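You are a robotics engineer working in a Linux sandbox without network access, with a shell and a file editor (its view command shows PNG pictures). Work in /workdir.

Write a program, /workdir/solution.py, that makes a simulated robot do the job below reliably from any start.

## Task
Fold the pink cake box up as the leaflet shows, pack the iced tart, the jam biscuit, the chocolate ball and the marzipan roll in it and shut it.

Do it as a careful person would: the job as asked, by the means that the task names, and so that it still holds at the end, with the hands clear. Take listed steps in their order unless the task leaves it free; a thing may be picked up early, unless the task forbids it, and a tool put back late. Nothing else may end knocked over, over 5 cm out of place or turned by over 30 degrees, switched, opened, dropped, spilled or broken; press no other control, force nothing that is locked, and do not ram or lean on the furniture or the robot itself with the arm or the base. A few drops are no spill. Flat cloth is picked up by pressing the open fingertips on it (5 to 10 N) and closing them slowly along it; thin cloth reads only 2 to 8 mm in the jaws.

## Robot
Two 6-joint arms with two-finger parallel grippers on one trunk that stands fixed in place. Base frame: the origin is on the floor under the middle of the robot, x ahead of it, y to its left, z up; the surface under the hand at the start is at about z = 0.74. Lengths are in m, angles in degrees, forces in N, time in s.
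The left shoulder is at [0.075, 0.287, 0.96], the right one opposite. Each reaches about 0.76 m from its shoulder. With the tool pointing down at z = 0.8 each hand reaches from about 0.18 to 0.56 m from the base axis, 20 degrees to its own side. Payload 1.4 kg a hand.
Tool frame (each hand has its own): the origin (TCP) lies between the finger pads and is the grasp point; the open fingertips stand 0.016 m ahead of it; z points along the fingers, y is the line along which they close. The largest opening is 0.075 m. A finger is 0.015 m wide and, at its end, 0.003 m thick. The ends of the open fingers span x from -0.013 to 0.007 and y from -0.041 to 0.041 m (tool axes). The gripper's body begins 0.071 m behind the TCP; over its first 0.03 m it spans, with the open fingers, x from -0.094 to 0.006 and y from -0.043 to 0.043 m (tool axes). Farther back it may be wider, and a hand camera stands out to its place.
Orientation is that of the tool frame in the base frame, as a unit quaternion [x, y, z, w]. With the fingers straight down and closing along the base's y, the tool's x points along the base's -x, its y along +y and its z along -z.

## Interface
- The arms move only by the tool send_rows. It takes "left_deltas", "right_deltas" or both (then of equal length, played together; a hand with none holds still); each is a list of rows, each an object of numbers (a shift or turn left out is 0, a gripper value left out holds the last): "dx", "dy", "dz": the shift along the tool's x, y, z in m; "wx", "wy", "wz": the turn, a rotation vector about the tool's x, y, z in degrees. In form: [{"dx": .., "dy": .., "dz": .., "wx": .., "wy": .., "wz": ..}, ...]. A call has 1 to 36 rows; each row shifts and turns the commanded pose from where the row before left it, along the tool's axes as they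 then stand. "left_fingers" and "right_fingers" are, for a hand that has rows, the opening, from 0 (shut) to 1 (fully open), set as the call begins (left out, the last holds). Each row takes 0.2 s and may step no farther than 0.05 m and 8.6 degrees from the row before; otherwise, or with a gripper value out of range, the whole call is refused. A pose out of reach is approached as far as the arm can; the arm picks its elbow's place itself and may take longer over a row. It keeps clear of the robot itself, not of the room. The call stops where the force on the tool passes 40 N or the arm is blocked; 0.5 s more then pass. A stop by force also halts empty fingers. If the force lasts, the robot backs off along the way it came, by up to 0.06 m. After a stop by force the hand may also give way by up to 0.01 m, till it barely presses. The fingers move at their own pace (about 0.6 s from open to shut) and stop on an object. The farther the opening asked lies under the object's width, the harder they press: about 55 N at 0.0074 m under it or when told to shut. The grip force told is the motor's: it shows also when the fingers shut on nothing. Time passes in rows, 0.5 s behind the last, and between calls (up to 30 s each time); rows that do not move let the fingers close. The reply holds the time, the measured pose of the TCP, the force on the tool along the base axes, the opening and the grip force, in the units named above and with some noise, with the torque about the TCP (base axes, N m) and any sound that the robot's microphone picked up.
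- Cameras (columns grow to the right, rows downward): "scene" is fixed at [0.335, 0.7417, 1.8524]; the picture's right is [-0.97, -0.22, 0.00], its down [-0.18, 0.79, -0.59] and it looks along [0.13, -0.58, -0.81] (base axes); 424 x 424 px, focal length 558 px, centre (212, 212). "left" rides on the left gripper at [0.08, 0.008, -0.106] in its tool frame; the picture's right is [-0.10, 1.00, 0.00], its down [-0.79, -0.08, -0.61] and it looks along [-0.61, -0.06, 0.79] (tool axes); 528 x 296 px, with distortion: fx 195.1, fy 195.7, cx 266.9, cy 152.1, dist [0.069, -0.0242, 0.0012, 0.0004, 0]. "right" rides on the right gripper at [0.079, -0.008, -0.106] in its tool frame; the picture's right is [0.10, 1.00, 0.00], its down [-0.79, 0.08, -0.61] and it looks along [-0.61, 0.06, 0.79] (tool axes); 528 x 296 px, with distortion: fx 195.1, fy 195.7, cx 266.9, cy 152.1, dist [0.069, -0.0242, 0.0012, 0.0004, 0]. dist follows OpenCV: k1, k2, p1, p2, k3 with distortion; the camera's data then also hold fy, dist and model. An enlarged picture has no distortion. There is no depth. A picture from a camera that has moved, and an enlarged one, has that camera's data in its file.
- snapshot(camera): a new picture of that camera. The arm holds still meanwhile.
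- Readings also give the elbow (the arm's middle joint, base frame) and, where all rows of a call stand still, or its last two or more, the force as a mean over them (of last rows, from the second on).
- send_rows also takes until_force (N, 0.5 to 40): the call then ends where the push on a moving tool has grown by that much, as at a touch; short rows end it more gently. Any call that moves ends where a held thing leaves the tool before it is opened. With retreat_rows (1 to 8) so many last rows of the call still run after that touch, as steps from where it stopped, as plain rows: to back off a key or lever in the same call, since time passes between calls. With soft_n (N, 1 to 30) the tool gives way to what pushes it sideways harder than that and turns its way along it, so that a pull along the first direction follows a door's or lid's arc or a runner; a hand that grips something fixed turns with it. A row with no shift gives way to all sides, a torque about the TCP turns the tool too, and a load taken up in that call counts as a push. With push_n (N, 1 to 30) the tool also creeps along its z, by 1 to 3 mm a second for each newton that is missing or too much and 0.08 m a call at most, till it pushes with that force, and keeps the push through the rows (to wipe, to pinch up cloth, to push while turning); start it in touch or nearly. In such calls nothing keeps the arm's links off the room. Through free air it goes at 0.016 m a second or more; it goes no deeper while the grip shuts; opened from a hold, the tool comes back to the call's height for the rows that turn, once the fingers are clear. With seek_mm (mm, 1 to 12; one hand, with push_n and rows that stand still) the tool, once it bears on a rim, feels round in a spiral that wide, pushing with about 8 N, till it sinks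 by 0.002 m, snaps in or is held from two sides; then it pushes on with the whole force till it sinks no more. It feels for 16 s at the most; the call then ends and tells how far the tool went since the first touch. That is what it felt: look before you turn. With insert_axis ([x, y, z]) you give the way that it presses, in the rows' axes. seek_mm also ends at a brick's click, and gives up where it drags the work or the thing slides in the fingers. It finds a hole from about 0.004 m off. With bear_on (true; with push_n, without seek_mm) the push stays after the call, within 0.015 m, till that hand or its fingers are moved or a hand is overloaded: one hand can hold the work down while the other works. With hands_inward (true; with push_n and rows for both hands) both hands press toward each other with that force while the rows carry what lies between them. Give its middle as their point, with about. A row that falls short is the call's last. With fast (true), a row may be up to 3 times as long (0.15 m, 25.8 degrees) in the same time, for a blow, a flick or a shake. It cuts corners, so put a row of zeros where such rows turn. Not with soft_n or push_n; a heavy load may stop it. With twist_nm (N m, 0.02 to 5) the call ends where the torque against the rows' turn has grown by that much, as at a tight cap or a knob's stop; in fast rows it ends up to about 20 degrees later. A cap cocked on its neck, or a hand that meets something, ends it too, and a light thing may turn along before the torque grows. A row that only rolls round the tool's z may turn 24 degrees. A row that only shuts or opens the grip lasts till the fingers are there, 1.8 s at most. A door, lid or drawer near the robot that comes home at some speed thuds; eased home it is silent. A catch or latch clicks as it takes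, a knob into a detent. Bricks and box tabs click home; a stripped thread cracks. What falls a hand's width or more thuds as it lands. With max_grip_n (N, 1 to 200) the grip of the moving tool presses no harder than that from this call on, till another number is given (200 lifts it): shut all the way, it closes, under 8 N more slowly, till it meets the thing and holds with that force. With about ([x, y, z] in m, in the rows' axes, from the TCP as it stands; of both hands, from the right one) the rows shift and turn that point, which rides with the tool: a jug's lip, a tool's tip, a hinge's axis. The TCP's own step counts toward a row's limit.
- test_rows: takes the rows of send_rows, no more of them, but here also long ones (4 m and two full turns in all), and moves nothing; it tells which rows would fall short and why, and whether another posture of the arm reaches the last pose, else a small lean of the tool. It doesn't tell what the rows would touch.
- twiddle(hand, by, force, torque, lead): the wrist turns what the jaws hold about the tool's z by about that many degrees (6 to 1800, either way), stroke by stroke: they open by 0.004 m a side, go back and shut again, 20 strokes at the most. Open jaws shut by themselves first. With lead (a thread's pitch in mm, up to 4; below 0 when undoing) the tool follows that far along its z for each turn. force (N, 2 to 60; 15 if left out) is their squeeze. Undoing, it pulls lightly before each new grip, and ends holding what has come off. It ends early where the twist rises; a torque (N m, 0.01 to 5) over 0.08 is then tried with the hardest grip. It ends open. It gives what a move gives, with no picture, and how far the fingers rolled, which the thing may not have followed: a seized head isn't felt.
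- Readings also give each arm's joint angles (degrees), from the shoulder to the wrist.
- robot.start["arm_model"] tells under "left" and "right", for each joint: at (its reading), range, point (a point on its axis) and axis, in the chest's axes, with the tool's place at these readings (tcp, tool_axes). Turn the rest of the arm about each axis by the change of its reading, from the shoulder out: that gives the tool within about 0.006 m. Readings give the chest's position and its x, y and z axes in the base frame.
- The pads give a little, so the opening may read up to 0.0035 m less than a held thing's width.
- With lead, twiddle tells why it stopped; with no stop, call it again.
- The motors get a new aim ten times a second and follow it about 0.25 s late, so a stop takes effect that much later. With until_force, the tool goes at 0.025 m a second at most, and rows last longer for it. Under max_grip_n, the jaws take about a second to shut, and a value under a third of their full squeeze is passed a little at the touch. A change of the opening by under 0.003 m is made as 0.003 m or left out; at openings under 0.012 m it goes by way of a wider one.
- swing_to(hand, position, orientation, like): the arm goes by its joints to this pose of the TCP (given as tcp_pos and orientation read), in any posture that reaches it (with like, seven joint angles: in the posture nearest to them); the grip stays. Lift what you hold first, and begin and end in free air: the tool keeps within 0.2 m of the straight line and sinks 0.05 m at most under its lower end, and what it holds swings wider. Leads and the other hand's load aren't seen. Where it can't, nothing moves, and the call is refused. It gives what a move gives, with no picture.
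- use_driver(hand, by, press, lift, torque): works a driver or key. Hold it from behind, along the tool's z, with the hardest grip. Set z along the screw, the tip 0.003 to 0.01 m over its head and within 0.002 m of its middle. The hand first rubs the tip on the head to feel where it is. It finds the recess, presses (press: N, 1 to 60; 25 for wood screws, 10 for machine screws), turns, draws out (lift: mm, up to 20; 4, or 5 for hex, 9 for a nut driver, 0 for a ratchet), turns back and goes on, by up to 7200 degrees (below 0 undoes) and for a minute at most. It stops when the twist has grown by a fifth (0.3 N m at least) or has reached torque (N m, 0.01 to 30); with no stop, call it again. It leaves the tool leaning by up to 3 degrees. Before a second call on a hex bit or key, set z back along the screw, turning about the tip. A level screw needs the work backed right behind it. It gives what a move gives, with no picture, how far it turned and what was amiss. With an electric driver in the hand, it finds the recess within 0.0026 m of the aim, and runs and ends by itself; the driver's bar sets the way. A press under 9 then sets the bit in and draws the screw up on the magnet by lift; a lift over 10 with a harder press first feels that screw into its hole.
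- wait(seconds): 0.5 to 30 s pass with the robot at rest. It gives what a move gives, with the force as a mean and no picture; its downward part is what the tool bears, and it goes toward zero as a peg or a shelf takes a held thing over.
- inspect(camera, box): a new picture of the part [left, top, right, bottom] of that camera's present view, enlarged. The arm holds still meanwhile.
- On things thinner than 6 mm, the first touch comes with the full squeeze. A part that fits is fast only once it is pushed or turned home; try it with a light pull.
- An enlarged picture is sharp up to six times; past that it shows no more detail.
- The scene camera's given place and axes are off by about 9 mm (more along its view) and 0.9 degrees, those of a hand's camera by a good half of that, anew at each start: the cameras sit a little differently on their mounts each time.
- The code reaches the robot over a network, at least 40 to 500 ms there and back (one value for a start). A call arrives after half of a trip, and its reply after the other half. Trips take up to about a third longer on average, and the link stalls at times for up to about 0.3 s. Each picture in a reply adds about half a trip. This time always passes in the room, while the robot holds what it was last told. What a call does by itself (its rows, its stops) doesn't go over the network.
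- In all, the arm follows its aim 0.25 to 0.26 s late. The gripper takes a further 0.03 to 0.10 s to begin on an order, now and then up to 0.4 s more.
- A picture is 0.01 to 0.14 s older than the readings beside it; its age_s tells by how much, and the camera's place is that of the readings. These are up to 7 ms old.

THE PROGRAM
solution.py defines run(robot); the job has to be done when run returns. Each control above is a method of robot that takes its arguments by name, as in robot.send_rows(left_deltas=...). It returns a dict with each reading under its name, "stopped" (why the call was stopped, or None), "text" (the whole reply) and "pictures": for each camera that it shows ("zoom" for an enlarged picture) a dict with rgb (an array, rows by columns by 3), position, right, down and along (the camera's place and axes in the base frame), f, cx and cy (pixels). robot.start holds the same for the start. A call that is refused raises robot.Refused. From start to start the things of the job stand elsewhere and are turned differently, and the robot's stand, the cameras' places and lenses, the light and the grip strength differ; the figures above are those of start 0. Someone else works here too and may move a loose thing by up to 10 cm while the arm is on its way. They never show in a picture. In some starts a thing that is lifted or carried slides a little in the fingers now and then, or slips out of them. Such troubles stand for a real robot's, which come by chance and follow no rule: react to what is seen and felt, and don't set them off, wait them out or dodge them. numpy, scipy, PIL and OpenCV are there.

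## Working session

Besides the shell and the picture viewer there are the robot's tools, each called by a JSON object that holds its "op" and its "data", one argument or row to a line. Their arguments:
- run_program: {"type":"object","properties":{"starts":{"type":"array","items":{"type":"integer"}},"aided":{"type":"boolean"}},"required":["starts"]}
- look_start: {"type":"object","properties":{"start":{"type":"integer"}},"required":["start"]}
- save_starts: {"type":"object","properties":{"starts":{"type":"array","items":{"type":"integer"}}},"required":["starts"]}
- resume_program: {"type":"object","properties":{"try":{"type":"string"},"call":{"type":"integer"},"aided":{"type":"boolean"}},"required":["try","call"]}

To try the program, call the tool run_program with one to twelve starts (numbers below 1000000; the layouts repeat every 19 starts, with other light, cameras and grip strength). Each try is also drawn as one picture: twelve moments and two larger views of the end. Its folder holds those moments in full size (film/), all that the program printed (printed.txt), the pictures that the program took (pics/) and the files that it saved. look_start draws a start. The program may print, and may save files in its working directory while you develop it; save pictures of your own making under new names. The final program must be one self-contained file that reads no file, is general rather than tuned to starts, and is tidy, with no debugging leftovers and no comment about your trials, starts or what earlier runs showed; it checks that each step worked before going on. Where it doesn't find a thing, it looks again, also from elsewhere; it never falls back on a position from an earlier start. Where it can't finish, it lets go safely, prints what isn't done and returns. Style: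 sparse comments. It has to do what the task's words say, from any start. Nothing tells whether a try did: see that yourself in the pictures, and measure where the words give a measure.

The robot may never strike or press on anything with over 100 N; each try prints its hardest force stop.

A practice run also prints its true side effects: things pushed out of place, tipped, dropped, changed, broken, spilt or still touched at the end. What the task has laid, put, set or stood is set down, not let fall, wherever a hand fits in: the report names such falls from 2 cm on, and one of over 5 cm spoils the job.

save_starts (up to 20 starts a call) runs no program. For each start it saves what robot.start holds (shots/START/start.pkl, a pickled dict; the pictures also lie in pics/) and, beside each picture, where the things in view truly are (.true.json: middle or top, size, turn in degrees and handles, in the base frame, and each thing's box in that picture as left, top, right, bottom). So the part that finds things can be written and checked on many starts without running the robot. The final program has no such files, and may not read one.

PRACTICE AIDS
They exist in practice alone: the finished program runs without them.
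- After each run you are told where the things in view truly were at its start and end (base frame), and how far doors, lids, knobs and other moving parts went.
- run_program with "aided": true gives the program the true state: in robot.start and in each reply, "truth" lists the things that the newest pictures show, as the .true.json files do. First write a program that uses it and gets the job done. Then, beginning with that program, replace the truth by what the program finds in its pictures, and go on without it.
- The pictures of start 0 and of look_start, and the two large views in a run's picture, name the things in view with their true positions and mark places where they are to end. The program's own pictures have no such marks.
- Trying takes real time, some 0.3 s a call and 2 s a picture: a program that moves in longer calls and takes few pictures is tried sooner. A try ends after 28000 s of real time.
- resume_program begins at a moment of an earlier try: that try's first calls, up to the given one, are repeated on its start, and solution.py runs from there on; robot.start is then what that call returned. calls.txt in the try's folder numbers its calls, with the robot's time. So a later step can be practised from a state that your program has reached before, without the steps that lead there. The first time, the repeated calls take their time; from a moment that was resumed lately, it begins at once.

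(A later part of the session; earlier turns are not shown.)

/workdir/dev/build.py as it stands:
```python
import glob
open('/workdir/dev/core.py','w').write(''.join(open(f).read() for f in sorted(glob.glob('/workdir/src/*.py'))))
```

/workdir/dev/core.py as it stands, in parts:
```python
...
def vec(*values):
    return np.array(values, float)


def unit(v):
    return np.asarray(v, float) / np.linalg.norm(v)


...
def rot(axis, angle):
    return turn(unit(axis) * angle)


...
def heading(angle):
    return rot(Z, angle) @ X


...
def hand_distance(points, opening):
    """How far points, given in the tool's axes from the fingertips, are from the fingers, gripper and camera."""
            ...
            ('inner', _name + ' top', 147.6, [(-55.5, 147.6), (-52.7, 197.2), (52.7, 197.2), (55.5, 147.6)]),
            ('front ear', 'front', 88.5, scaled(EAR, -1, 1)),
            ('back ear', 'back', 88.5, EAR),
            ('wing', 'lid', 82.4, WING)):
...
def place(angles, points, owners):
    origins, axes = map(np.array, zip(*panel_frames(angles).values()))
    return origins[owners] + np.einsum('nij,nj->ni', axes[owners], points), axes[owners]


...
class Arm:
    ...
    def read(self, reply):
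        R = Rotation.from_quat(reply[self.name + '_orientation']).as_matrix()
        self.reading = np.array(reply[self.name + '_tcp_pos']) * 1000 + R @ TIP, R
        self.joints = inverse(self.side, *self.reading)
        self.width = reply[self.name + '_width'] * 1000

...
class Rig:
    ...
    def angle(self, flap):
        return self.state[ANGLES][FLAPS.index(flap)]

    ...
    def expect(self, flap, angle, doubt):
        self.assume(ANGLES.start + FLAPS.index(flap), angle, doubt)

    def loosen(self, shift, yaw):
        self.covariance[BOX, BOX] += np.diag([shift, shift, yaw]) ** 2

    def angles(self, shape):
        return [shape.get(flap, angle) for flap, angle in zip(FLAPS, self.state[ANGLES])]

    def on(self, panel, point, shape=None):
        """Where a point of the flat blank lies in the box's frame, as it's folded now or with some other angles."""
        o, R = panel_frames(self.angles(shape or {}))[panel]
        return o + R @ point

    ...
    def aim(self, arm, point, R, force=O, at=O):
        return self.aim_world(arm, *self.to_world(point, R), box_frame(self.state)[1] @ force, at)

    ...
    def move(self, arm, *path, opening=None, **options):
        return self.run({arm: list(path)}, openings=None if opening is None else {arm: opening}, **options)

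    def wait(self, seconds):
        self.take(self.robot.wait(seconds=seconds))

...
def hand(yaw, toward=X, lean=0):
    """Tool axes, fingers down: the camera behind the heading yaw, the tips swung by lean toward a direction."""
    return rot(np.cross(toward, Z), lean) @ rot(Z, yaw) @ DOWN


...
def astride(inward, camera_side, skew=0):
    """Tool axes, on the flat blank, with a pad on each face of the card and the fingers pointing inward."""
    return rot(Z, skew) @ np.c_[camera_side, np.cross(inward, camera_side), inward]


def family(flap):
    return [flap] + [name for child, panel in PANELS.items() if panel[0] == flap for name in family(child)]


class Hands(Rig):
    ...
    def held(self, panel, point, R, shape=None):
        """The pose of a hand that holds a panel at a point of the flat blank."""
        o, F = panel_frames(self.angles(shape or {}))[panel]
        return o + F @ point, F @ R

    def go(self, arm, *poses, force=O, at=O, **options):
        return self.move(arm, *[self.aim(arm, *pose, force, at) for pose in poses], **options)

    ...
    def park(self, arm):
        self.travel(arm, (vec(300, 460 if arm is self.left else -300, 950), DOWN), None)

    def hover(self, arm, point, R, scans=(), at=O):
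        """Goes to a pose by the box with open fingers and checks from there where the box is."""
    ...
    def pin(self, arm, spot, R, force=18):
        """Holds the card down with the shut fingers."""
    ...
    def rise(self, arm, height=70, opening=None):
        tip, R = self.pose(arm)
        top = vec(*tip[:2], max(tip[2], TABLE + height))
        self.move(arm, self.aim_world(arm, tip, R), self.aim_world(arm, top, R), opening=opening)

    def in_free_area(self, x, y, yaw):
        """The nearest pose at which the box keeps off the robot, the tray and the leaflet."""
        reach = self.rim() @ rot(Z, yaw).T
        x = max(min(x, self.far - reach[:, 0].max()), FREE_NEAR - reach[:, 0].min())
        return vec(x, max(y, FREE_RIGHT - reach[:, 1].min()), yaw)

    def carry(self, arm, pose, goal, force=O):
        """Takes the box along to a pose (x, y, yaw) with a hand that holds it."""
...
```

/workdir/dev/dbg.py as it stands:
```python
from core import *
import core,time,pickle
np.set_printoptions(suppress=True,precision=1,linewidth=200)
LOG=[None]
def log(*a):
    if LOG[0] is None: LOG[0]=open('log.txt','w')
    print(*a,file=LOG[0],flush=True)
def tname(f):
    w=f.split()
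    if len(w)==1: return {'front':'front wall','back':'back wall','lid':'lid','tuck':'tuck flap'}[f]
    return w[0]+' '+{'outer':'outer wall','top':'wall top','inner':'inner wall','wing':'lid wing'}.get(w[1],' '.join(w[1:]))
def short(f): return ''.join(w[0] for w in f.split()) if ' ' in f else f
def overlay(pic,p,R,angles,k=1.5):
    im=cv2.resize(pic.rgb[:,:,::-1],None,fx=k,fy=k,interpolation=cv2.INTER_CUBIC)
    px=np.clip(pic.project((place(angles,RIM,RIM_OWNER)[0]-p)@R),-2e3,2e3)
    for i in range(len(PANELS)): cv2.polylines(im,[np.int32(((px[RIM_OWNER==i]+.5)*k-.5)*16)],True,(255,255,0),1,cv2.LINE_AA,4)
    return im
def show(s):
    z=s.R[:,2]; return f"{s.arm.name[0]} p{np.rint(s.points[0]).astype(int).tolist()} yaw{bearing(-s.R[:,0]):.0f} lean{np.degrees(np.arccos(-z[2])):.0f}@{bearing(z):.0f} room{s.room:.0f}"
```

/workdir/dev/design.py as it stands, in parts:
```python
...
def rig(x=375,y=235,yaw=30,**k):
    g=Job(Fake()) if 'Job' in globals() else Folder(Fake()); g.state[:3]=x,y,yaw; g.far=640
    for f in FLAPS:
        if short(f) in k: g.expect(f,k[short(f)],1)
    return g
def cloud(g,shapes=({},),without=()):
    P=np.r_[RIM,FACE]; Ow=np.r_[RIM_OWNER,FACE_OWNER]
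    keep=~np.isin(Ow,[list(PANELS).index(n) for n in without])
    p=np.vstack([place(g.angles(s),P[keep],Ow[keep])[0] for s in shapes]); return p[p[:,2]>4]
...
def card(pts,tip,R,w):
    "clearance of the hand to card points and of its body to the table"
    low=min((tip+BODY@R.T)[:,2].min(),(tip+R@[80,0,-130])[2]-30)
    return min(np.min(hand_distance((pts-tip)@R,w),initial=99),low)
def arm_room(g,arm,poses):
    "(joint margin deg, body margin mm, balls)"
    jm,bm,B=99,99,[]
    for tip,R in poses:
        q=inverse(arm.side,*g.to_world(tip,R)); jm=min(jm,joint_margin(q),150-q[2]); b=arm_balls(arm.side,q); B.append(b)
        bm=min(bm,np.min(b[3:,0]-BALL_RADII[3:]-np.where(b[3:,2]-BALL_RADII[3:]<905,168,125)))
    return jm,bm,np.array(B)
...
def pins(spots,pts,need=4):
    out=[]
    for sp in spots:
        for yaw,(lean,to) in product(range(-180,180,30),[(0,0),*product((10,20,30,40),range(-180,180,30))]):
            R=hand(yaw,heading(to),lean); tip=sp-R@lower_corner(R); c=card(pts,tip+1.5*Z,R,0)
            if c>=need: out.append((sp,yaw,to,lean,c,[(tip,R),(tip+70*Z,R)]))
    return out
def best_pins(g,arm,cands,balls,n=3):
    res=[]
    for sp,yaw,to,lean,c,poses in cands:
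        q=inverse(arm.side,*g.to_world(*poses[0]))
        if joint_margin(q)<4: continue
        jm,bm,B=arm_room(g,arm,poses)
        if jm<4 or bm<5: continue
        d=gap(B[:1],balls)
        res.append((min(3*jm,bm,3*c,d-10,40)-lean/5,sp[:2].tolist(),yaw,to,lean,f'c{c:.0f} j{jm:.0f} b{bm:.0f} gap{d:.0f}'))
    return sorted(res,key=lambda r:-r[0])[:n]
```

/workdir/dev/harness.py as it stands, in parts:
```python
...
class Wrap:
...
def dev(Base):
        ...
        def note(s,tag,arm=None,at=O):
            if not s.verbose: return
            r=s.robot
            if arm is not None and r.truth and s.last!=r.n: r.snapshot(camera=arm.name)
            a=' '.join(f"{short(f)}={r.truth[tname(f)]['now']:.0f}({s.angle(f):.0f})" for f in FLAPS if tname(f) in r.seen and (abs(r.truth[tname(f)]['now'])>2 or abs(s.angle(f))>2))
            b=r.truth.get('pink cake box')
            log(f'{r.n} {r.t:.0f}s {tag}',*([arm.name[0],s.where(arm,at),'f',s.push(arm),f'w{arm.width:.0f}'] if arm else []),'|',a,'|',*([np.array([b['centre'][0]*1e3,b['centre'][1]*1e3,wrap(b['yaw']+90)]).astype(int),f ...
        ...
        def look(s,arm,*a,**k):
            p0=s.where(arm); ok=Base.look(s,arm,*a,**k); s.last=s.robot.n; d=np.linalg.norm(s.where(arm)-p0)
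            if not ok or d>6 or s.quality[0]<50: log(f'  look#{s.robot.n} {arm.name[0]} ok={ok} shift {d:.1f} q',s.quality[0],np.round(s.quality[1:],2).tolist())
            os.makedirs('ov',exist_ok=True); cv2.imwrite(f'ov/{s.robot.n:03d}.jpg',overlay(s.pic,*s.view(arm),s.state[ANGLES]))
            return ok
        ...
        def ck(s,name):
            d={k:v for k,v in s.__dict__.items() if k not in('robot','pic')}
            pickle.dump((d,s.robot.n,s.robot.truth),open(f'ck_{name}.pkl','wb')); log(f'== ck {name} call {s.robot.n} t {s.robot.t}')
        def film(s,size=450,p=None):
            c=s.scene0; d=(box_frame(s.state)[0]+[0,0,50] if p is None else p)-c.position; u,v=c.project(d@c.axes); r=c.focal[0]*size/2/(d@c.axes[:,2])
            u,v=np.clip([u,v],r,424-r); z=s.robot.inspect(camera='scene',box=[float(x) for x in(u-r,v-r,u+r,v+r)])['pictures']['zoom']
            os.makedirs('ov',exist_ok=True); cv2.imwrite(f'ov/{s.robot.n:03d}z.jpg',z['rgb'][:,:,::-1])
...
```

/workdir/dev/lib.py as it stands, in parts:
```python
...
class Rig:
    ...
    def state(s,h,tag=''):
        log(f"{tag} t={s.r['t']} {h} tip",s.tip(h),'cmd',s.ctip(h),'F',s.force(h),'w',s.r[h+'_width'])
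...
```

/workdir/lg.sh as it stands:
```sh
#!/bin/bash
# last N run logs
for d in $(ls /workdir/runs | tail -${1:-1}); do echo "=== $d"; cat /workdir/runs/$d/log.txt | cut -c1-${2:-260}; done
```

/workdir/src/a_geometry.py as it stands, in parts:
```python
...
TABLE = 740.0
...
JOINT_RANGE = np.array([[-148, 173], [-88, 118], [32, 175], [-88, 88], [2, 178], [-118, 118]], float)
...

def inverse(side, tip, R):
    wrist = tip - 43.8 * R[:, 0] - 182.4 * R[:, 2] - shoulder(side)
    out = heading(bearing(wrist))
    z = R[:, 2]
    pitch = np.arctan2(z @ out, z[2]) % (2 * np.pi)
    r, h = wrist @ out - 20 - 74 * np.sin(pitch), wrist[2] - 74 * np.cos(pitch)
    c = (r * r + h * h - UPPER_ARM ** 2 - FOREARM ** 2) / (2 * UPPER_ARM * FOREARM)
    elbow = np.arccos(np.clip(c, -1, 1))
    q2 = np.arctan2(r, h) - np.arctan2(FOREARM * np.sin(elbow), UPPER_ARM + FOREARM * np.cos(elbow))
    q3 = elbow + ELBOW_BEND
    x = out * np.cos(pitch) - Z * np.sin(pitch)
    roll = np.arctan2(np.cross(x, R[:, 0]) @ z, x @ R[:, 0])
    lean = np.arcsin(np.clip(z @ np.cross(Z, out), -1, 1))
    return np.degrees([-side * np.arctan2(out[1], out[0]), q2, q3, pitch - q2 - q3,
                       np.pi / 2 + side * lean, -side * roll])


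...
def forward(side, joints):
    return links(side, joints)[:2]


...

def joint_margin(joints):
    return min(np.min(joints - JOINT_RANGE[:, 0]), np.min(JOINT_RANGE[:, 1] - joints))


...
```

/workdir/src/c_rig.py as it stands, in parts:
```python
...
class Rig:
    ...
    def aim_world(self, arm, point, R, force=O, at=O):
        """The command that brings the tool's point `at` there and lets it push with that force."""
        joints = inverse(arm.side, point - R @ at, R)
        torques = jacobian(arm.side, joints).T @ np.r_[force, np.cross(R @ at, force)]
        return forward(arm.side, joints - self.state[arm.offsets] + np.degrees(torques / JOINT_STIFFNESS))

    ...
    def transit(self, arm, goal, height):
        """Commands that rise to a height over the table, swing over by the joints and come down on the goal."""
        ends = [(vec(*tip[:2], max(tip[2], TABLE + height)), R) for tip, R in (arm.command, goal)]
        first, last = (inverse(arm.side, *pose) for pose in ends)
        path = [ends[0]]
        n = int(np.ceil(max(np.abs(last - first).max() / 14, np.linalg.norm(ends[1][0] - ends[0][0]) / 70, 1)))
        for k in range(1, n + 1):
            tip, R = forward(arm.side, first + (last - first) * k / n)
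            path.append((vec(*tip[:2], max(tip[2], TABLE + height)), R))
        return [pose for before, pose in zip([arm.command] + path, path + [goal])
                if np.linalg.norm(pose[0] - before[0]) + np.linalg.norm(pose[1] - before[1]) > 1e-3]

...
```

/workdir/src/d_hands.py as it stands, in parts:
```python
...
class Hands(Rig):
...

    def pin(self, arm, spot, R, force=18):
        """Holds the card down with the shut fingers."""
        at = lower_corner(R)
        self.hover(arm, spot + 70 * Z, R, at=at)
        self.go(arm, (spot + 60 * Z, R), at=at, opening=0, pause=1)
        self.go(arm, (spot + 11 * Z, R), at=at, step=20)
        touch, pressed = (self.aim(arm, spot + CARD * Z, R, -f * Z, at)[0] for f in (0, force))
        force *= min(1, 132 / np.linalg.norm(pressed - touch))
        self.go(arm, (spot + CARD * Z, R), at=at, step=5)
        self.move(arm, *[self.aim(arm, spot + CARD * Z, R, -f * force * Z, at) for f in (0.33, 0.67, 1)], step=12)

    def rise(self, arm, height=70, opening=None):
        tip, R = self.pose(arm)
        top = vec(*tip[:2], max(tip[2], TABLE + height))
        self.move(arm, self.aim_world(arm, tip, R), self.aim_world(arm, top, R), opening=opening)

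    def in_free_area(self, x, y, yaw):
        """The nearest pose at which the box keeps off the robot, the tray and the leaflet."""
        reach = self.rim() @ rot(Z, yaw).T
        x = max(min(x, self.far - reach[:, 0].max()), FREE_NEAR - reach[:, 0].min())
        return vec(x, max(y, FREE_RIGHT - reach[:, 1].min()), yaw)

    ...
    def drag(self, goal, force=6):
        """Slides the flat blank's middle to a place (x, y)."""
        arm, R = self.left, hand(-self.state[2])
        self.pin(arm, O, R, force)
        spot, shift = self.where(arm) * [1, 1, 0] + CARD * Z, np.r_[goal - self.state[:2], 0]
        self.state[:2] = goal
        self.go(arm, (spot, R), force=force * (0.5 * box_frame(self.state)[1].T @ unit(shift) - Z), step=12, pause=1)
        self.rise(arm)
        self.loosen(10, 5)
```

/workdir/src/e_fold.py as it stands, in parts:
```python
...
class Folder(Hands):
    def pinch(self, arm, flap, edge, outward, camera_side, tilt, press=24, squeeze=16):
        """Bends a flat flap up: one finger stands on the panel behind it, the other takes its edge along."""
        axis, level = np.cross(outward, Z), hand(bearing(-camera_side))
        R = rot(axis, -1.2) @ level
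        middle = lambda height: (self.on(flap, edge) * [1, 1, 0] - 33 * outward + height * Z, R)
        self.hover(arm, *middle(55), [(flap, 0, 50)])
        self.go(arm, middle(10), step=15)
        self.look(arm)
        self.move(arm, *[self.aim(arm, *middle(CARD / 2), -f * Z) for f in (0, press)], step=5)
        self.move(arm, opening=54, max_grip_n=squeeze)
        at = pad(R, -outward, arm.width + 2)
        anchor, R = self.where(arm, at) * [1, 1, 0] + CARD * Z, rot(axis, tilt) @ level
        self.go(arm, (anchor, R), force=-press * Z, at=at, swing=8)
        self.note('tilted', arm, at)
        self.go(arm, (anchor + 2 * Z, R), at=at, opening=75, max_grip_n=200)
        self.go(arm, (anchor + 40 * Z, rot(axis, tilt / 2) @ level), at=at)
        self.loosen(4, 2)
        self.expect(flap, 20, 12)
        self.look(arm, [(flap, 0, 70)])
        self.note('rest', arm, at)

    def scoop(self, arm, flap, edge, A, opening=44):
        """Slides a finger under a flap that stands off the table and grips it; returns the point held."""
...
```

View /workdir/runs/028_start0/film.png

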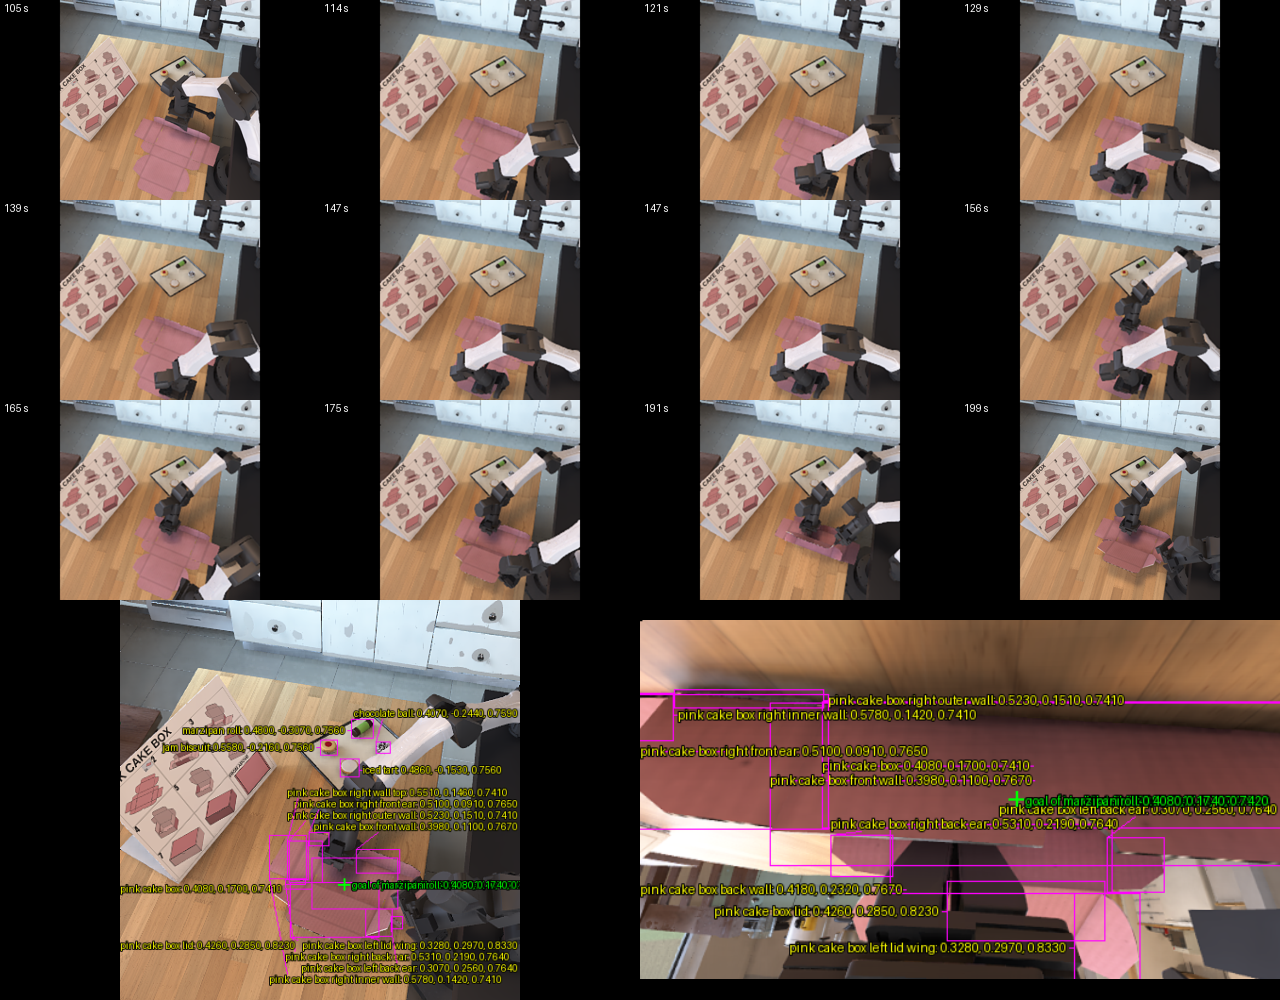

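```bash
cd /workdir/dev && cat > d2.py <<'E'
from design import *
g=rig(front=86,back=86,lid=-48,lw=30)
def ear_path(flap,s,r=42,z=24,lean=27,top=150):
    R=hand(-90*s,-s*Y,lean); u=1 if 'back' in flap else -1
    return [(g.on(flap,vec(u*(58.5+z),s*(88.5+r),-(16 if a<0 else 11)),{flap:a}),R) for a in(-20,0,30,60,90,120,top)]
def ear_angle(flap,tip,R):
    keep=RIM_OWNER==list(PANELS).index(flap)
    for a in range(178,-40,-2):
        if hand_distance((place(g.angles({flap:a}),RIM[keep],RIM_OWNER[keep])[0]-tip)@R,0).min()<0.7: return a
for f,s in(('left front ear',1),('left back ear',1),('right back ear',-1)):
    p=ear_path(f,s); print(f,[ear_angle(f,*q) for q in p],[round(card(cloud(g,without=[f]),*q,0)) for q in p])
def flap_path(s,lean,u=-15):
    n='left' if s>0 else 'right'; R=hand(0,X,lean)
    return [(vec(u,s*v,z),R) for v,z in((165,0),(150,60),(90,95),(30,90),(170,68),(79,56),(85,36),(88,18))],[75,75,75,75,50,50,50,8]
for lean in(10,20,30):
    p,w=flap_path(1,lean); print(lean,[round(card(cloud(g,without=family('left outer')+['left front ear','left back ear']),*q,k)) for q,k in zip(p,w)])
for pose in[(350,232,0),(350,234,15),(365,232,25),(380,222,40)]:
  g.state[:3]=pose; print(pose,g.in_free_area(*pose))
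  for s,arm,oth,n in((1,g.left,g.right,'left'),(-1,g.right,g.left,'right')):
    C=pins([vec(u,-s*v,0) for u in(-10,10) for v in(35,50)],cloud(g))
    out=[]
    for P in(ear_path(n+' front ear',s),ear_path(n+' back ear',s),flap_path(s,20)[0]):
        jm,bm,B=arm_room(g,arm,P); out.append(B); print('   ',n,f'j{jm:.0f} b{bm:.0f}',end='')
    print('\n      ',[r[1:] for r in best_pins(g,oth,C,np.vstack(out),2)])
E
time python3 d2.py
```

```text
left front ear [-24, -4, 36, 66, 96, 122, 148] [21, 21, 21, 28, 36, 33, 19]
left back ear [-24, -4, 36, 66, 96, 122, 148] [-20, -9, 1, 9, 14, 11, 8]
right back ear [-24, -4, 36, 66, 96, 122, 148] [-9, -4, 13, 21, 23, 19, 12]
10 [2, 33, 47, 46, 37, 31, 19, 10]
20 [17, 40, 52, 50, 53, 38, 32, 25]
30 [16, 38, 55, 53, 51, 36, 26, 17]
(350, 232, 0) [350. 232.   0.]
    left j-1 b24    left j9 b99    left j6 b27
       [([-10.0, -50.0], -30, 60, 30, 'c6 j33 b51 gap33'), ([10.0, -50.0], -30, 30, 40, 'c5 j35 b42 gap30')]
    right j37 b24    right j17 b99    right j-18 b27
       [([-10.0, 50.0], 30, -30, 20, 'c8 j9 b51 gap38'), ([10.0, 50.0], 30, -30, 30, 'c6 j6 b55 gap51')]
(350, 234, 15) [350.  236.1  15. ]
    left j-5 b-5    left j19 b99    left j-1 b-12
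       [([-10.0, -50.0], -30, 60, 30, 'c6 j42 b72 gap34'), ([-10.0, -35.0], -30, 60, 30, 'c6 j38 b68 gap24')]
    right j27 b53    right j-18 b99    right j-18 b53
       [([10.0, 50.0], 30, 0, 20, 'c7 j6 b68 gap24'), ([-10.0, 50.0], 120, -120, 30, 'c5 j6 b65 gap37')]
(365, 232, 25) [365. 233.  25.]
    left j-11 b-8    left j15 b99    left j-5 b-16
       [([-10.0, -50.0], -30, 60, 30, 'c6 j25 b99 gap34'), ([10.0, -50.0], -30, 30, 30, 'c10 j27 b98 gap28')]
    right j7 b91    right j-18 b99    right j-18 b89
       [([-10.0, 50.0], 0, -30, 10, 'c4 j16 b58 gap17'), ([-10.0, 50.0], 30, 0, 10, 'c6 j13 b87 gap15')]
(380, 222, 40) [380. 222.  40.]
    left j-18 b-37    left j6 b56    left j-10 b-19
       [([10.0, -50.0], -30, 30, 40, 'c5 j31 b99 gap30'), ([10.0, -50.0], 90, 60, 40, 'c7 j21 b99 gap25')]
    right j-18 b99    right j-18 b99    right j-18 b99
       [([-10.0, 50.0], -120, -120, 40, 'c5 j13 b99 gap20'), ([-10.0, 50.0], 0, -30, 10, 'c4 j16 b75 gap11')]
real	0m4.888s
user	0m4.644s
sys	0m0.150s
```

```bash
cd /workdir/dev && cat > d2.py <<'E'
from design import *
g=rig(front=86,back=86,lid=-48,lw=30)
def ear_path(flap,s,r=42,z=24,top=150):
    u=1 if 'back' in flap else -1
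    return [(g.on(flap,vec(u*(58.5+z),s*(88.5+r),-(13 if a<0 else 11)),{flap:a}),hand(-90*s,-s*Y,np.interp(a,[0,120],[50 if u>0 else 27,27]))) for a in(-20,0,30,60,90,120,top)]
def ear_angle(flap,tip,R):
    keep=RIM_OWNER==list(PANELS).index(flap)
    for a in range(178,-40,-2):
        if hand_distance((place(g.angles({flap:a}),RIM[keep],RIM_OWNER[keep])[0]-tip)@R,0).min()<0.7: return a
for f,s in(('left back ear',1),('right back ear',-1)):
    p=ear_path(f,s); print(f,[ear_angle(f,*q) for q in p],[round(card(cloud(g,without=[f]),*q,0)) for q in p])
def flap_path(s,lean,u=-12):
    return [(vec(u,s*v,z),rot(X,-s*k)@hand(0,X,lean)) for v,z,k in((200,0,24),(170,60,24),(100,80,24),(79,56,15),(85,36,5),(88,18,0))],[0,0,0,50,50,8]
for lean in(15,25,32):
    p,w=flap_path(1,lean); print(lean,[round(card(cloud(g,without=family('left outer')+['left front ear','left back ear']),*q,k)) for q,k in zip(p,w)])
for s,arm,oth,n,poses in((1,g.left,g.right,'left',[(x,y,a) for x in(370,400) for y in(150,190) for a in(0,15)]),(-1,g.right,g.left,'right',[(x,225,a) for x in(335,360) for a in(-10,0,10,20)])):
  for pose in poses:
    g.state[:3]=pose
    if s<0: g.state[:3]=g.in_free_area(*pose)
    C=pins([vec(u,-s*v,0) for u in(-10,10) for v in(35,50)],cloud(g))
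    out=[]; print(n,np.rint(g.state[:3]),end='')
    for P in(ear_path(n+' front ear',s),ear_path(n+' back ear',s),flap_path(s,15)[0],flap_path(s,25)[0],flap_path(s,32)[0]):
        jm,bm,B=arm_room(g,arm,P); out.append(B); print(f' | j{jm:.0f} b{bm:.0f}',end='')
    print('  ',[r[1:] for r in best_pins(g,oth,C,np.vstack(out),1)])
E
time python3 d2.py
```

```text
left back ear [-20, -4, 26, 60, 92, 122, 148] [-7, 1, 11, 13, 14, 11, 8]
right back ear [-20, -4, 26, 60, 92, 122, 148] [-6, 7, 19, 24, 23, 19, 12]
15 [36, 59, 49, 32, 23, 15]
25 [32, 68, 51, 39, 31, 24]
32 [28, 67, 51, 36, 27, 17]
left [370. 150.   0.] | j5 b47 | j7 b99 | j18 b59 | j7 b42 | j-0 b33   [([10.0, -50.0], -30, 30, 30, 'c10 j41 b75 gap47')]
left [370. 150.  15.] | j-7 b17 | j17 b99 | j6 b1 | j-5 b-13 | j-13 b-21   [([10.0, -50.0], -30, 30, 30, 'c10 j56 b90 gap47')]
left [370. 190.   0.] | j8 b47 | j-0 b99 | j17 b59 | j6 b42 | j-2 b33   [([10.0, -50.0], -30, 30, 30, 'c10 j38 b75 gap47')]
left [370. 190.  15.] | j-5 b17 | j14 b99 | j10 b1 | j-0 b-13 | j-8 b-21   [([10.0, -50.0], -30, 30, 30, 'c10 j48 b90 gap47')]
left [400. 150.   0.] | j13 b77 | j9 b99 | j26 b89 | j14 b72 | j7 b63   [([10.0, -50.0], -30, 30, 30, 'c10 j44 b99 gap47')]
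left [400. 150.  15.] | j-0 b47 | j25 b99 | j12 b31 | j1 b17 | j-7 b9   [([10.0, -50.0], -30, 30, 30, 'c10 j51 b99 gap47')]
left [400. 190.   0.] | j13 b77 | j1 b99 | j25 b89 | j13 b72 | j5 b63   [([10.0, -50.0], -30, 30, 30, 'c10 j41 b99 gap47')]
left [400. 190.  15.] | j2 b47 | j17 b99 | j17 b31 | j6 b17 | j-2 b9   [([10.0, -50.0], -30, 30, 30, 'c10 j40 b99 gap47')]
right [335. 235. -10.] | j42 b-8 | j31 b98 | j18 b-16 | j19 b-31 | j17 b-39   [([-10.0, 50.0], 30, -30, 20, 'c8 j11 b43 gap38')]
right [335. 229.   0.] | j42 b12 | j25 b99 | j22 b24 | j22 b7 | j17 b-2   [([10.0, 50.0], -90, -90, 40, 'c11 j13 b99 gap41')]
right [335. 235.  10.] | j35 b30 | j6 b99 | j16 b41 | j31 b25 | j25 b16   [([10.0, 50.0], -90, -90, 40, 'c11 j16 b98 gap41')]
right [335. 235.  20.] | j27 b52 | j-18 b99 | j10 b62 | j34 b46 | j35 b37   [([10.0, 50.0], 90, -90, 30, 'c9 j9 b58 gap41')]
right [360. 235. -10.] | j36 b17 | j23 b99 | j9 b9 | j20 b-6 | j20 b-14   [([-10.0, 50.0], 30, -30, 20, 'c8 j18 b68 gap38')]
right [360. 229.   0.] | j36 b37 | j14 b99 | j13 b49 | j26 b32 | j21 b23   [([-10.0, 50.0], -90, -90, 40, 'c11 j13 b99 gap41')]
right [360. 235.  10.] | j27 b55 | j-18 b99 | j4 b66 | j27 b50 | j30 b41   [([10.0, 50.0], -90, -90, 40, 'c11 j22 b99 gap43')]
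right [360. 235.  20.] | j17 b77 | j-18 b99 | j-7 b87 | j27 b71 | j40 b62   [([10.0, 50.0], -90, -90, 40, 'c11 j13 b99 gap48')]
real	0m8.597s
user	0m8.702s
sys	0m0.060s
```

```bash
cd /workdir && python3 - <<'E'
s=open('src/e_fold.py').read()
s=s.replace("press=24","press=20")
s+='''
    def shift_box(self, goal):
        """Carries the box by its front wall to a pose (x, y, yaw)."""
        arm, grip = self.left, self.held('front', vec(-90, 0, 0), astride(X, Y), {'front': 90})
        self.hover(arm, grip[0] + 50 * Z, grip[1])
        self.go(arm, grip, step=15)
        self.move(arm, opening=0)
        self.carry(arm, (grip[0] + 2 * Z, grip[1]), goal)
        self.go(arm, grip, force=-2 * Z)
        self.move(arm, opening=75)
        self.hover(arm, grip[0] + 70 * Z, grip[1])

    def sweep_ear(self, arm, ear, top, push=2.5):
        """Takes an ear round with the shut fingers until it's bent well past the right angle."""
        side, end = arm.side, 1 if 'back' in ear else -1
        start = min(self.angle(ear), 90) - 8

        def pose(angle):
            lean = np.interp(angle, [0, 120], [50 if end > 0 else 27, 27])
            return self.on(ear, vec(82.5 * end, 130.5 * side, -11), {ear: angle}), hand(-90 * side, -side * Y, lean)

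        def inward(angle):
            return unit(self.on(ear, Z, {ear: angle}) - self.on(ear, O, {ear: angle}))

        tip, R = pose(start)
        self.hover(arm, tip - 55 * R[:, 2], R)
        self.go(arm, (tip - 45 * R[:, 2], R), opening=0, pause=1)
        self.go(arm, (tip, R), step=12)
        self.note('behind', arm)
        self.move(arm, *[self.aim(arm, *pose(a), push * min(a / 90, 1) * inward(a)) for a in np.linspace(start + 10, top, 14)], step=10)
        self.note('swept', arm)
        self.wait(6)
        self.note('held', arm)
        self.go(arm, *map(pose, np.linspace(top, 80, 5)))
        tip, R = pose(80)
        self.go(arm, (tip + 60 * Z, R))
        self.move(arm, opening=75)
        self.expect(ear, 85, 15)
        self.look(arm, [(ear, -20, 130)])
        self.note('rest', arm)
'''
open('src/e_fold.py','w').write(s)
E
python3 dev/build.py && cat > solution.py <<'E'
import sys; sys.path.insert(0,'/workdir/dev')
from harness import *
@guard
def run(robot):
    g=dev(Folder)(robot,'/workdir/runs/028_start0/ck_pin.pkl'); L,R=g.left,g.right
    A=astride(-Y,-X,-20)
    P=g.scoop(L,'left wing',vec(182,125.5,0),A)
    H=lambda b,l:g.held('left wing',P,A,{'back':b,'lid':l,'left wing':65})
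    g.move(L,*[g.aim(L,*H(b,-0.6*b),rot(Y,-b)@Z*(3+b/40)) for b in np.linspace(0,155,16)],step=8); g.note('over',L)
    g.wait(10); g.note('held',L)
    g.go(L,*[H(92+63*s,-52-41*s) for s in(0.75,0.5,0.25,0)],step=10); g.note('back',L)
    tip,Rr=H(92,-52)
    g.move(L,opening=50); g.note('open',L); g.go(L,(tip-40*Rr[:,2],Rr)); g.move(L,opening=75)
    g.expect('back',87,8); g.expect('lid',-45,12); g.expect('left wing',28,10); g.loosen(5,3)
    for e in('left back ear','right back ear'): g.expect(e,-15,8)
    g.look(L); g.note('done',L)
    g.rise(R); g.park(R); g.shift_box(vec(355,230,2)); g.note('moved',L); g.ck('posed'); g.park(L)
    g.pin(R,vec(10,-50,0),hand(-30,heading(30),30),20); g.note('pin',R)
    g.sweep_ear(L,'left front ear',150); g.sweep_ear(L,'left back ear',150); g.film(); g.ck('ears')
E
```

```text
(no output)
```

{"op": "resume_program", "data": {
  "try": "028_start0",
  "call": 40,
  "aided": true
}}

```text
start 0: the program ran to its end; ended at 67 s after 2 calls; force stops 1, the hardest at 40 N; side effects: cakebox is still touched; picture: runs/029_start0/film.png
truly, at the start (base frame, m): pink cake box middle [0.407, 0.15, 0.741], turned -84.0 degrees; iced tart middle [0.486, -0.153, 0.756], turned -41.0 degrees; pink cake box inside top [0.411, 0.15, 0.742], turned -84.0 degrees; jam biscuit middle [0.558, -0.216, 0.756], turned -41.0 degrees; chocolate ball middle [0.407, -0.244, 0.759], turned -41.0 degrees; marzipan roll middle [0.48, -0.307, 0.756], turned -35.0 degrees; cake sheet middle [0.483, -0.23, 0.744], turned -41.0 degrees; pink cake box front wall middle [0.323, 0.141, 0.741], turned to 0.0 degrees (shut 90.0, open 0.0); pink cake box right front ear middle [0.337, 0.028, 0.741], turned to -0.0 degrees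 (shut 90.0, open 0.0); pink cake box left front ear middle [0.312, 0.254, 0.741], turned to -0.0 degrees (shut 90.0, open 0.0); pink cake box right inner wall middle [0.426, -0.022, 0.741], turned to 0.0 degrees (shut 90.0, open 0.0); pink cake box right outer wall middle [0.42, 0.034, 0.741], turned to -0.0 degrees (shut 90.0, open 0.0); pink cake box right wall top middle [0.423, 0.005, 0.741], turned to 0.0 degrees (shut 90.0, open 0.0); pink cake box left outer wall middle [0.394, 0.266, 0.741], turned to -0.0 degrees (shut 90.0, open 0.0); pink cake box left wall top middle [0.391, 0.294, 0.741], turned to 0.0 degrees (shut 90.0, open 0.0); pink cake box back wall middle [0.491, 0.159, 0.741], turned to -0.0 degrees (shut 90.0, open 0.0)
truly, at the end (base frame, m): pink cake box middle [0.446, 0.141, 0.741], turned -86.0 degrees; iced tart middle [0.486, -0.153, 0.756], turned -41.0 degrees; pink cake box inside top [0.45, 0.142, 0.742], turned -86.0 degrees; jam biscuit middle [0.558, -0.216, 0.756], turned -41.0 degrees; chocolate ball middle [0.407, -0.244, 0.759], turned -41.0 degrees; marzipan roll middle [0.48, -0.307, 0.756], turned -35.0 degrees; pink cake box front wall middle [0.375, 0.136, 0.763], turned to 59.8 degrees (shut 90.0, open 0.0); pink cake box left front ear middle [0.366, 0.25, 0.762], turned to 0.0 degrees (shut 90.0, open 0.0); pink cake box left outer wall middle [0.437, 0.258, 0.741], turned to 0.2 degrees (shut 90.0, open 0.0); pink cake box right front ear middle [0.384, 0.022, 0.762], turned to -0.0 degrees (shut 90.0, open 0.0); pink cake box left wall top middle [0.435, 0.286, 0.741], turned to -0.0 degrees (shut 90.0, open 0.0); pink cake box back wall middle [0.53, 0.148, 0.741], turned to 0.1 degrees (shut 90.0, open 0.0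); pink cake box right outer wall middle [0.455, 0.025, 0.741], turned to 0.3 degrees (shut 90.0, open 0.0); pink cake box left inner wall middle [0.433, 0.314, 0.741], turned to -0.0 degrees (shut 90.0, open 0.0); pink cake box left back ear middle [0.52, 0.261, 0.741], turned to 0.3 degrees (shut 90.0, open 0.0); pink cake box right wall top middle [0.457, -0.004, 0.741], turned to -0.0 degrees (shut 90.0, open 0.0)
truly, parts that move: pink cake box front wall turns from 90 (shut) to 0 (open) degrees: 0 at the start, 0 to 117.1 on the way, 59.8 at the end; pink cake box right front ear turns from 90 (shut) to 0 (open) degrees: -0 at the start, -0 to -0 on the way, -0 at the end; pink cake box left front ear turns from 90 (shut) to 0 (open) degrees: -0 at the start, -0 to -0 on the way, 0 at the end; pink cake box right inner wall turns from 90 (shut) to 0 (open) degrees: 0 at the start, 0 to 0 on the way, 0 at the end; pink cake box right outer wall turns from 90 (shut) to 0 (open) degrees: -0 at the start, -0 to 0.3 on the way, 0.3 at the end; pink cake box right wall top turns from 90 (shut) to 0 (open) degrees: 0 at the start, 0 to 0 on the way, -0 at the end; pink cake box left outer wall turns from 90 (shut) to 0 (open) degrees: -0 at the start, -0 to 0.6 on the way, 0.2 at the end; pink cake box left wall top turns from 90 (shut) to 0 (open) degrees: 0 at the start, 0 to 0 on the way, -0 at the end
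```

```bash
cd /workdir && ./lg.sh 1; sed -n '1,3p;64,70p;104,108p' runs/028_start0/calls.txt
```

```text
=== 029_start0
  # 107 ['left hand out of reach, approached as far as the arm can: row 4 (row 4: joint 4 at its end (1 is at the shoulder); short by 0.004 m and 5.0 degrees)', 'stopped in row 5 (left hand): the force on the tool passed its limit at 40 N (the readings are fro
  look#108 l ok=False shift 0.9 q 13 [0.03, 0.06]
Traceback (most recent call last):
  File "/workdir/dev/harness.py", line 54, in run
    try: f(robot)
         ~^^^^^^^
  File "solution.py", line 7, in run
    P=g.scoop(L,'left wing',vec(182,125.5,0),A)
  File "/workdir/dev/core.py", line 764, in scoop
    self.hover(arm, self.on(flap, edge) + 15 * outward + 35 * Z, R, at=at)
    ~~~~~~~~~~^^^^^^^^^^^^^^^^^^^^^^^^^^^^^^^^^^^^^^^^^^^^^^^^^^^^^^^^^^^^
  File "/workdir/dev/core.py", line 687, in hover
    raise Failure('the box is lost from sight')
core.Failure: the box is lost from sight

1 1.1 s send_rows
2 4.1 s send_rows
3 8.0 s send_rows
64 104.0 s send_rows
65 105.4 s send_rows
66 105.6 s snapshot
67 109.0 s send_rows
68 109.1 s snapshot
69 110.8 s send_rows
70 110.9 s snapshot
104 156.9 s send_rows
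105 160.0 s send_rows
106 160.1 s snapshot
107 162.9 s send_rows
108 163.1 s snapshot
```

{"op": "resume_program", "data": {
  "try": "028_start0",
  "call": 106,
  "aided": true
}}

```text
start 0: the program ran to its end; ended at 205 s after 26 calls; force stops 2, the hardest at 40 N; side effects: none; picture: runs/030_start0/film.png
truly, at the start (base frame, m): pink cake box middle [0.407, 0.15, 0.741], turned -84.0 degrees; iced tart middle [0.486, -0.153, 0.756], turned -41.0 degrees; pink cake box inside top [0.411, 0.15, 0.742], turned -84.0 degrees; jam biscuit middle [0.558, -0.216, 0.756], turned -41.0 degrees; chocolate ball middle [0.407, -0.244, 0.759], turned -41.0 degrees; marzipan roll middle [0.48, -0.307, 0.756], turned -35.0 degrees; cake sheet middle [0.483, -0.23, 0.744], turned -41.0 degrees; pink cake box front wall middle [0.323, 0.141, 0.741], turned to 0.0 degrees (shut 90.0, open 0.0); pink cake box right front ear middle [0.337, 0.028, 0.741], turned to -0.0 degrees (shut 90.0, open 0.0); pink cake box left front ear middle [0.312, 0.254, 0.741], turned to -0.0 degrees (shut 90.0, open 0.0); pink cake box right inner wall middle [0.426, -0.022, 0.741], turned to 0.0 degrees (shut 90.0, open 0.0); pink cake box right outer wall middle [0.42, 0.034, 0.741], turned to -0.0 degrees (shut 90.0, open 0.0); pink cake box right wall top middle [0.423, 0.005, 0.741], turned to 0.0 degrees (shut 90.0, open 0.0); pink cake box left outer wall middle [0.394, 0.266, 0.741], turned to -0.0 degrees (shut 90.0, open 0.0); pink cake box left wall top middle [0.391, 0.294, 0.741], turned to 0.0 degrees (shut 90.0, open 0.0); pink cake box back wall middle [0.491, 0.159, 0.741], turned to -0.0 degrees (shut 90.0, open 0.0)
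truly, at the end (base frame, m): pink cake box middle [0.407, 0.169, 0.741], turned -9.0 degrees; pink cake box inside top [0.408, 0.173, 0.742], turned -9.0 degrees; jam biscuit middle [0.558, -0.216, 0.756], turned -41.0 degrees; marzipan roll middle [0.48, -0.307, 0.756], turned -35.0 degrees; pink cake box front wall middle [0.398, 0.109, 0.767], turned to 85.4 degrees (shut 90.0, open 0.0); pink cake box back wall middle [0.417, 0.229, 0.767], turned to 85.2 degrees (shut 90.0, open 0.0); pink cake box right front ear middle [0.51, 0.091, 0.765], turned to -1.1 degrees (shut 90.0, open 0.0); pink cake box right outer wall middle [0.523, 0.151, 0.741], turned to 0.2 degrees (shut 90.0, open 0.0); pink cake box right back ear middle [0.528, 0.226, 0.764], turned to -34.2 degrees (shut 90.0, open 0.0); pink cake box lid middle [0.425, 0.28, 0.822], turned to -54.1 degrees (shut 90.0, open 0.0); pink cake box right wall top middle [0.551, 0.146, 0.741], turned to -0.1 degrees (shut 90.0, open 0.0); pink cake box right lid wing middle [0.526, 0.265, 0.824], turned to 1.3 degrees (shut 90.0, open 0.0); pink cake box left lid wing middle [0.328, 0.292, 0.833], turned to 35.9 degrees (shut 90.0, open 0.0); pink cake box right inner wall middle [0.578, 0.142, 0.741], turned to -0.1 degrees (shut 90.0, open 0.0); pink cake box left front ear middle [0.285, 0.127, 0.765], turned to -1.1 degrees (shut 90.0, open 0.0); pink cake box left outer wall middle [0.292, 0.188, 0.741], turned to 0.0 degrees (shut 90.0, open 0.0)
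truly, parts that move: pink cake box front wall turns from 90 (shut) to 0 (open) degrees: 0 at the start, 0 to 85.7 on the way, 85.4 at the end; pink cake box right front ear turns from 90 (shut) to 0 (open) degrees: -0 at the start, -1.2 to -0 on the way, -1.1 at the end; pink cake box left front ear turns from 90 (shut) to 0 (open) degrees: -0 at the start, -1.2 to -0 on the way, -1.1 at the end; pink cake box right inner wall turns from 90 (shut) to 0 (open) degrees: 0 at the start, -0.1 to 0 on the way, -0.1 at the end; pink cake box right outer wall turns from 90 (shut) to 0 (open) degrees: -0 at the start, -0 to 0.5 on the way, 0.2 at the end; pink cake box right wall top turns from 90 (shut) to 0 (open) degrees: 0 at the start, -0.1 to 0 on the way, -0.1 at the end; pink cake box left outer wall turns from 90 (shut) to 0 (open) degrees: -0 at the start, -0 to 0.4 on the way, 0 at the end; pink cake box left wall top turns from 90 (shut) to 0 (open) degrees: 0 at the start, 0 to 0 on the way, -0 at the end
```

```bash
cd /workdir && ./lg.sh 1
```

```text
=== 030_start0
111 168s under l [183.1 107.4   1.4] f [-2.5 -4.4 -3.2] w44 | front=85(84) lw=25(26) | [409 172  79]  [404 176  81]
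113 169s gripped 22 1.00 l [179.1  92.2  17.3] f [0.3 2.8 2.9] w1 | front=85(84) back=4(0) lid=-5(0) lw=53(54) | [409 172  79]  [404 176  81]
115 177s over l [23.5 91.4 90.8] f [-2.5 -0.7 -9. ] w1 | front=85(84) back=153(0) lid=-91(0) lbe=-34(-0) lw=64(54) rbe=-34(-0) | [407 169  81]  [404 176  81]
117 188s held l [21.7 91.2 84.7] f [-3.8  1.9 -4.3] w1 | front=85(84) back=160(0) lid=-98(0) lbe=-67(-0) lw=64(54) rbe=-62(-0) rw=3(-0) | [407 169  81]  [404 176  81]
119 192s back l [ 93.3  91.1 106.5] f [-1.6  3.   5.1] w1 | front=85(84) back=94(0) lid=-55(0) lbe=-36(-0) lw=65(54) rbe=-34(-0) | [408 169  81]  [404 176  81]
121 194s open l [ 93.7  91.1 106.5] f [-1.5  3.   5.2] w50 | front=85(84) back=90(0) lid=-54(0) lbe=-36(-0) lw=36(54) rbe=-34(-0) | [408 169  81]  [404 176  81]
  look#124 l ok=True shift 6.2 q 181 [0.0, 0.0]
124 196s done l [ 87.8 108.2 139. ] f [-1.2  3.1  5.5] w75 | front=85(84) back=86(84) lid=-54(-53) lbe=-36(-38) lw=36(35) rbe=-34(-20) | [408 169  81]  [405 172  82]
  # 126 ["right hand out of reach, approached as far as the arm can: row 1 (row 1: the arm can't take that pose from this posture; short by 0.027 m and 0.0 degrees)"]
  # 127 ['left hand out of reach, approached as far as the arm can: row 8 (row 8: the arm would meet the other arm; short by 0.013 m and 5.0 degrees)']
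  # 129 ['left hand out of reach, approached as far as the arm can: row 1 (row 1: the arm would meet the other arm; short by 0.016 m and 7.0 degrees)']
  # 131 ['left hand out of reach, approached as far as the arm can: row 1 (row 1: the arm would meet the other arm; short by 0.015 m and 7.0 degrees)']
Traceback (most recent call last):
  File "/workdir/dev/harness.py", line 54, in run
    try: f(robot)
         ~^^^^^^^
  File "solution.py", line 17, in run
    g.rise(R); g.park(R); g.shift_box(vec(355,230,2)); g.note('moved',L); g.ck('posed'); g.park(L)
                          ~~~~~~~~~~~^^^^^^^^^^^^^^^^
  File "/workdir/dev/core.py", line 782, in shift_box
    self.hover(arm, grip[0] + 50 * Z, grip[1])
    ~~~~~~~~~~^^^^^^^^^^^^^^^^^^^^^^^^^^^^^^^^
  File "/workdir/dev/core.py", line 690, in hover
    raise Failure(f'the {arm.name} hand does not get to the box')
core.Failure: the left hand does not get to the box
```

```bash
cd /workdir && python3 - <<'E'
s=open('src/a_geometry.py').read()
s=s.replace('''def inverse(side, tip, R):''','''def inverse(side, tip, R, reach=np.inf):''')
s=s.replace('''    c = (r * r + h * h''','''    r = min(r, np.sqrt(reach ** 2 - h * h))
    c = (r * r + h * h''')
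s=s.replace('''def joint_margin(joints):''','''def within_reach(side, tip, R):
    """The pose, drawn in toward the shoulder and turned as far as the joints' ranges call for."""
    return forward(side, np.clip(inverse(side, tip, R, 504), JOINT_RANGE[:, 0] + 2, JOINT_RANGE[:, 1] - 2))


def joint_margin(joints):''')
open('src/a_geometry.py','w').write(s)
s=open('src/c_rig.py').read()
s=s.replace('''        ends = [(vec(*tip[:2], max(tip[2], TABLE + height)), R) for tip, R in (arm.command, goal)]
''','''        def raised(tip, R):
            return within_reach(arm.side, vec(*tip[:2], max(tip[2], TABLE + height)), R)

        ends = [raised(*arm.command), raised(*goal)]
''')
s=s.replace('''        for k in range(1, n + 1):
            tip, R = forward(arm.side, first + (last - first) * k / n)
            path.append((vec(*tip[:2], max(tip[2], TABLE + height)), R))
''','''        path += [raised(*forward(arm.side, first + (last - first) * k / n)) for k in range(1, n + 1)]
''')
open('src/c_rig.py','w').write(s)
s=open('src/d_hands.py').read()
s=s.replace('''        self.hover(arm, spot + 70 * Z, R, at=at)
        self.go(arm, (spot + 60 * Z, R), at=at, opening=0, pause=1)
        self.go(arm, (spot + 11 * Z, R), at=at, step=20)
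''','''        self.hover(arm, spot - 95 * R[:, 2], R, at=at)
        self.go(arm, (spot - 85 * R[:, 2], R), at=at, opening=0, pause=1)
        self.go(arm, (spot - 13 * R[:, 2], R), at=at, step=20)
''')
a=s.index("    def rise("); b=s.index("    def in_free_area")
s=s[:a]+'''    def withdraw(self, arm, distance=85, opening=None):
        """Lets off any push and draws the hand back along its fingers."""
        tip, R = self.pose(arm)
        back = within_reach(arm.side, *self.aim_world(arm, tip - distance * R[:, 2], R))
        self.move(arm, self.aim_world(arm, tip, R), back, opening=opening)

'''+s[b:]
s=s.replace("self.rise(arm)","self.withdraw(arm)").replace("force=18","force=12")
open('src/d_hands.py','w').write(s)
s=open('src/e_fold.py').read()
s=s.replace("push=2.5","push=1.5")
open('src/e_fold.py','w').write(s)
s=open('solution.py').read()
s=s.replace("H(b,-0.6*b),rot(Y,-b)@Z*(3+b/40)) for b in np.linspace(0,155,16)","H(b,-0.53*b),rot(Y,-b)@Z*4) for b in np.linspace(0,144,16)")
s=s.replace("g.wait(10)","g.wait(15)").replace("H(92+63*s,-52-41*s)","H(90+54*s,-40-36*s)").replace("H(92,-52)","H(90,-40)").replace("g.rise(R)","g.withdraw(R)").replace("heading(30),30),20)","heading(30),30))").replace("g.expect(e,-15,8)","g.expect(e,-5,8)")
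open('solution.py','w').write(s)
E
python3 dev/build.py
```

```text
(no output)
```

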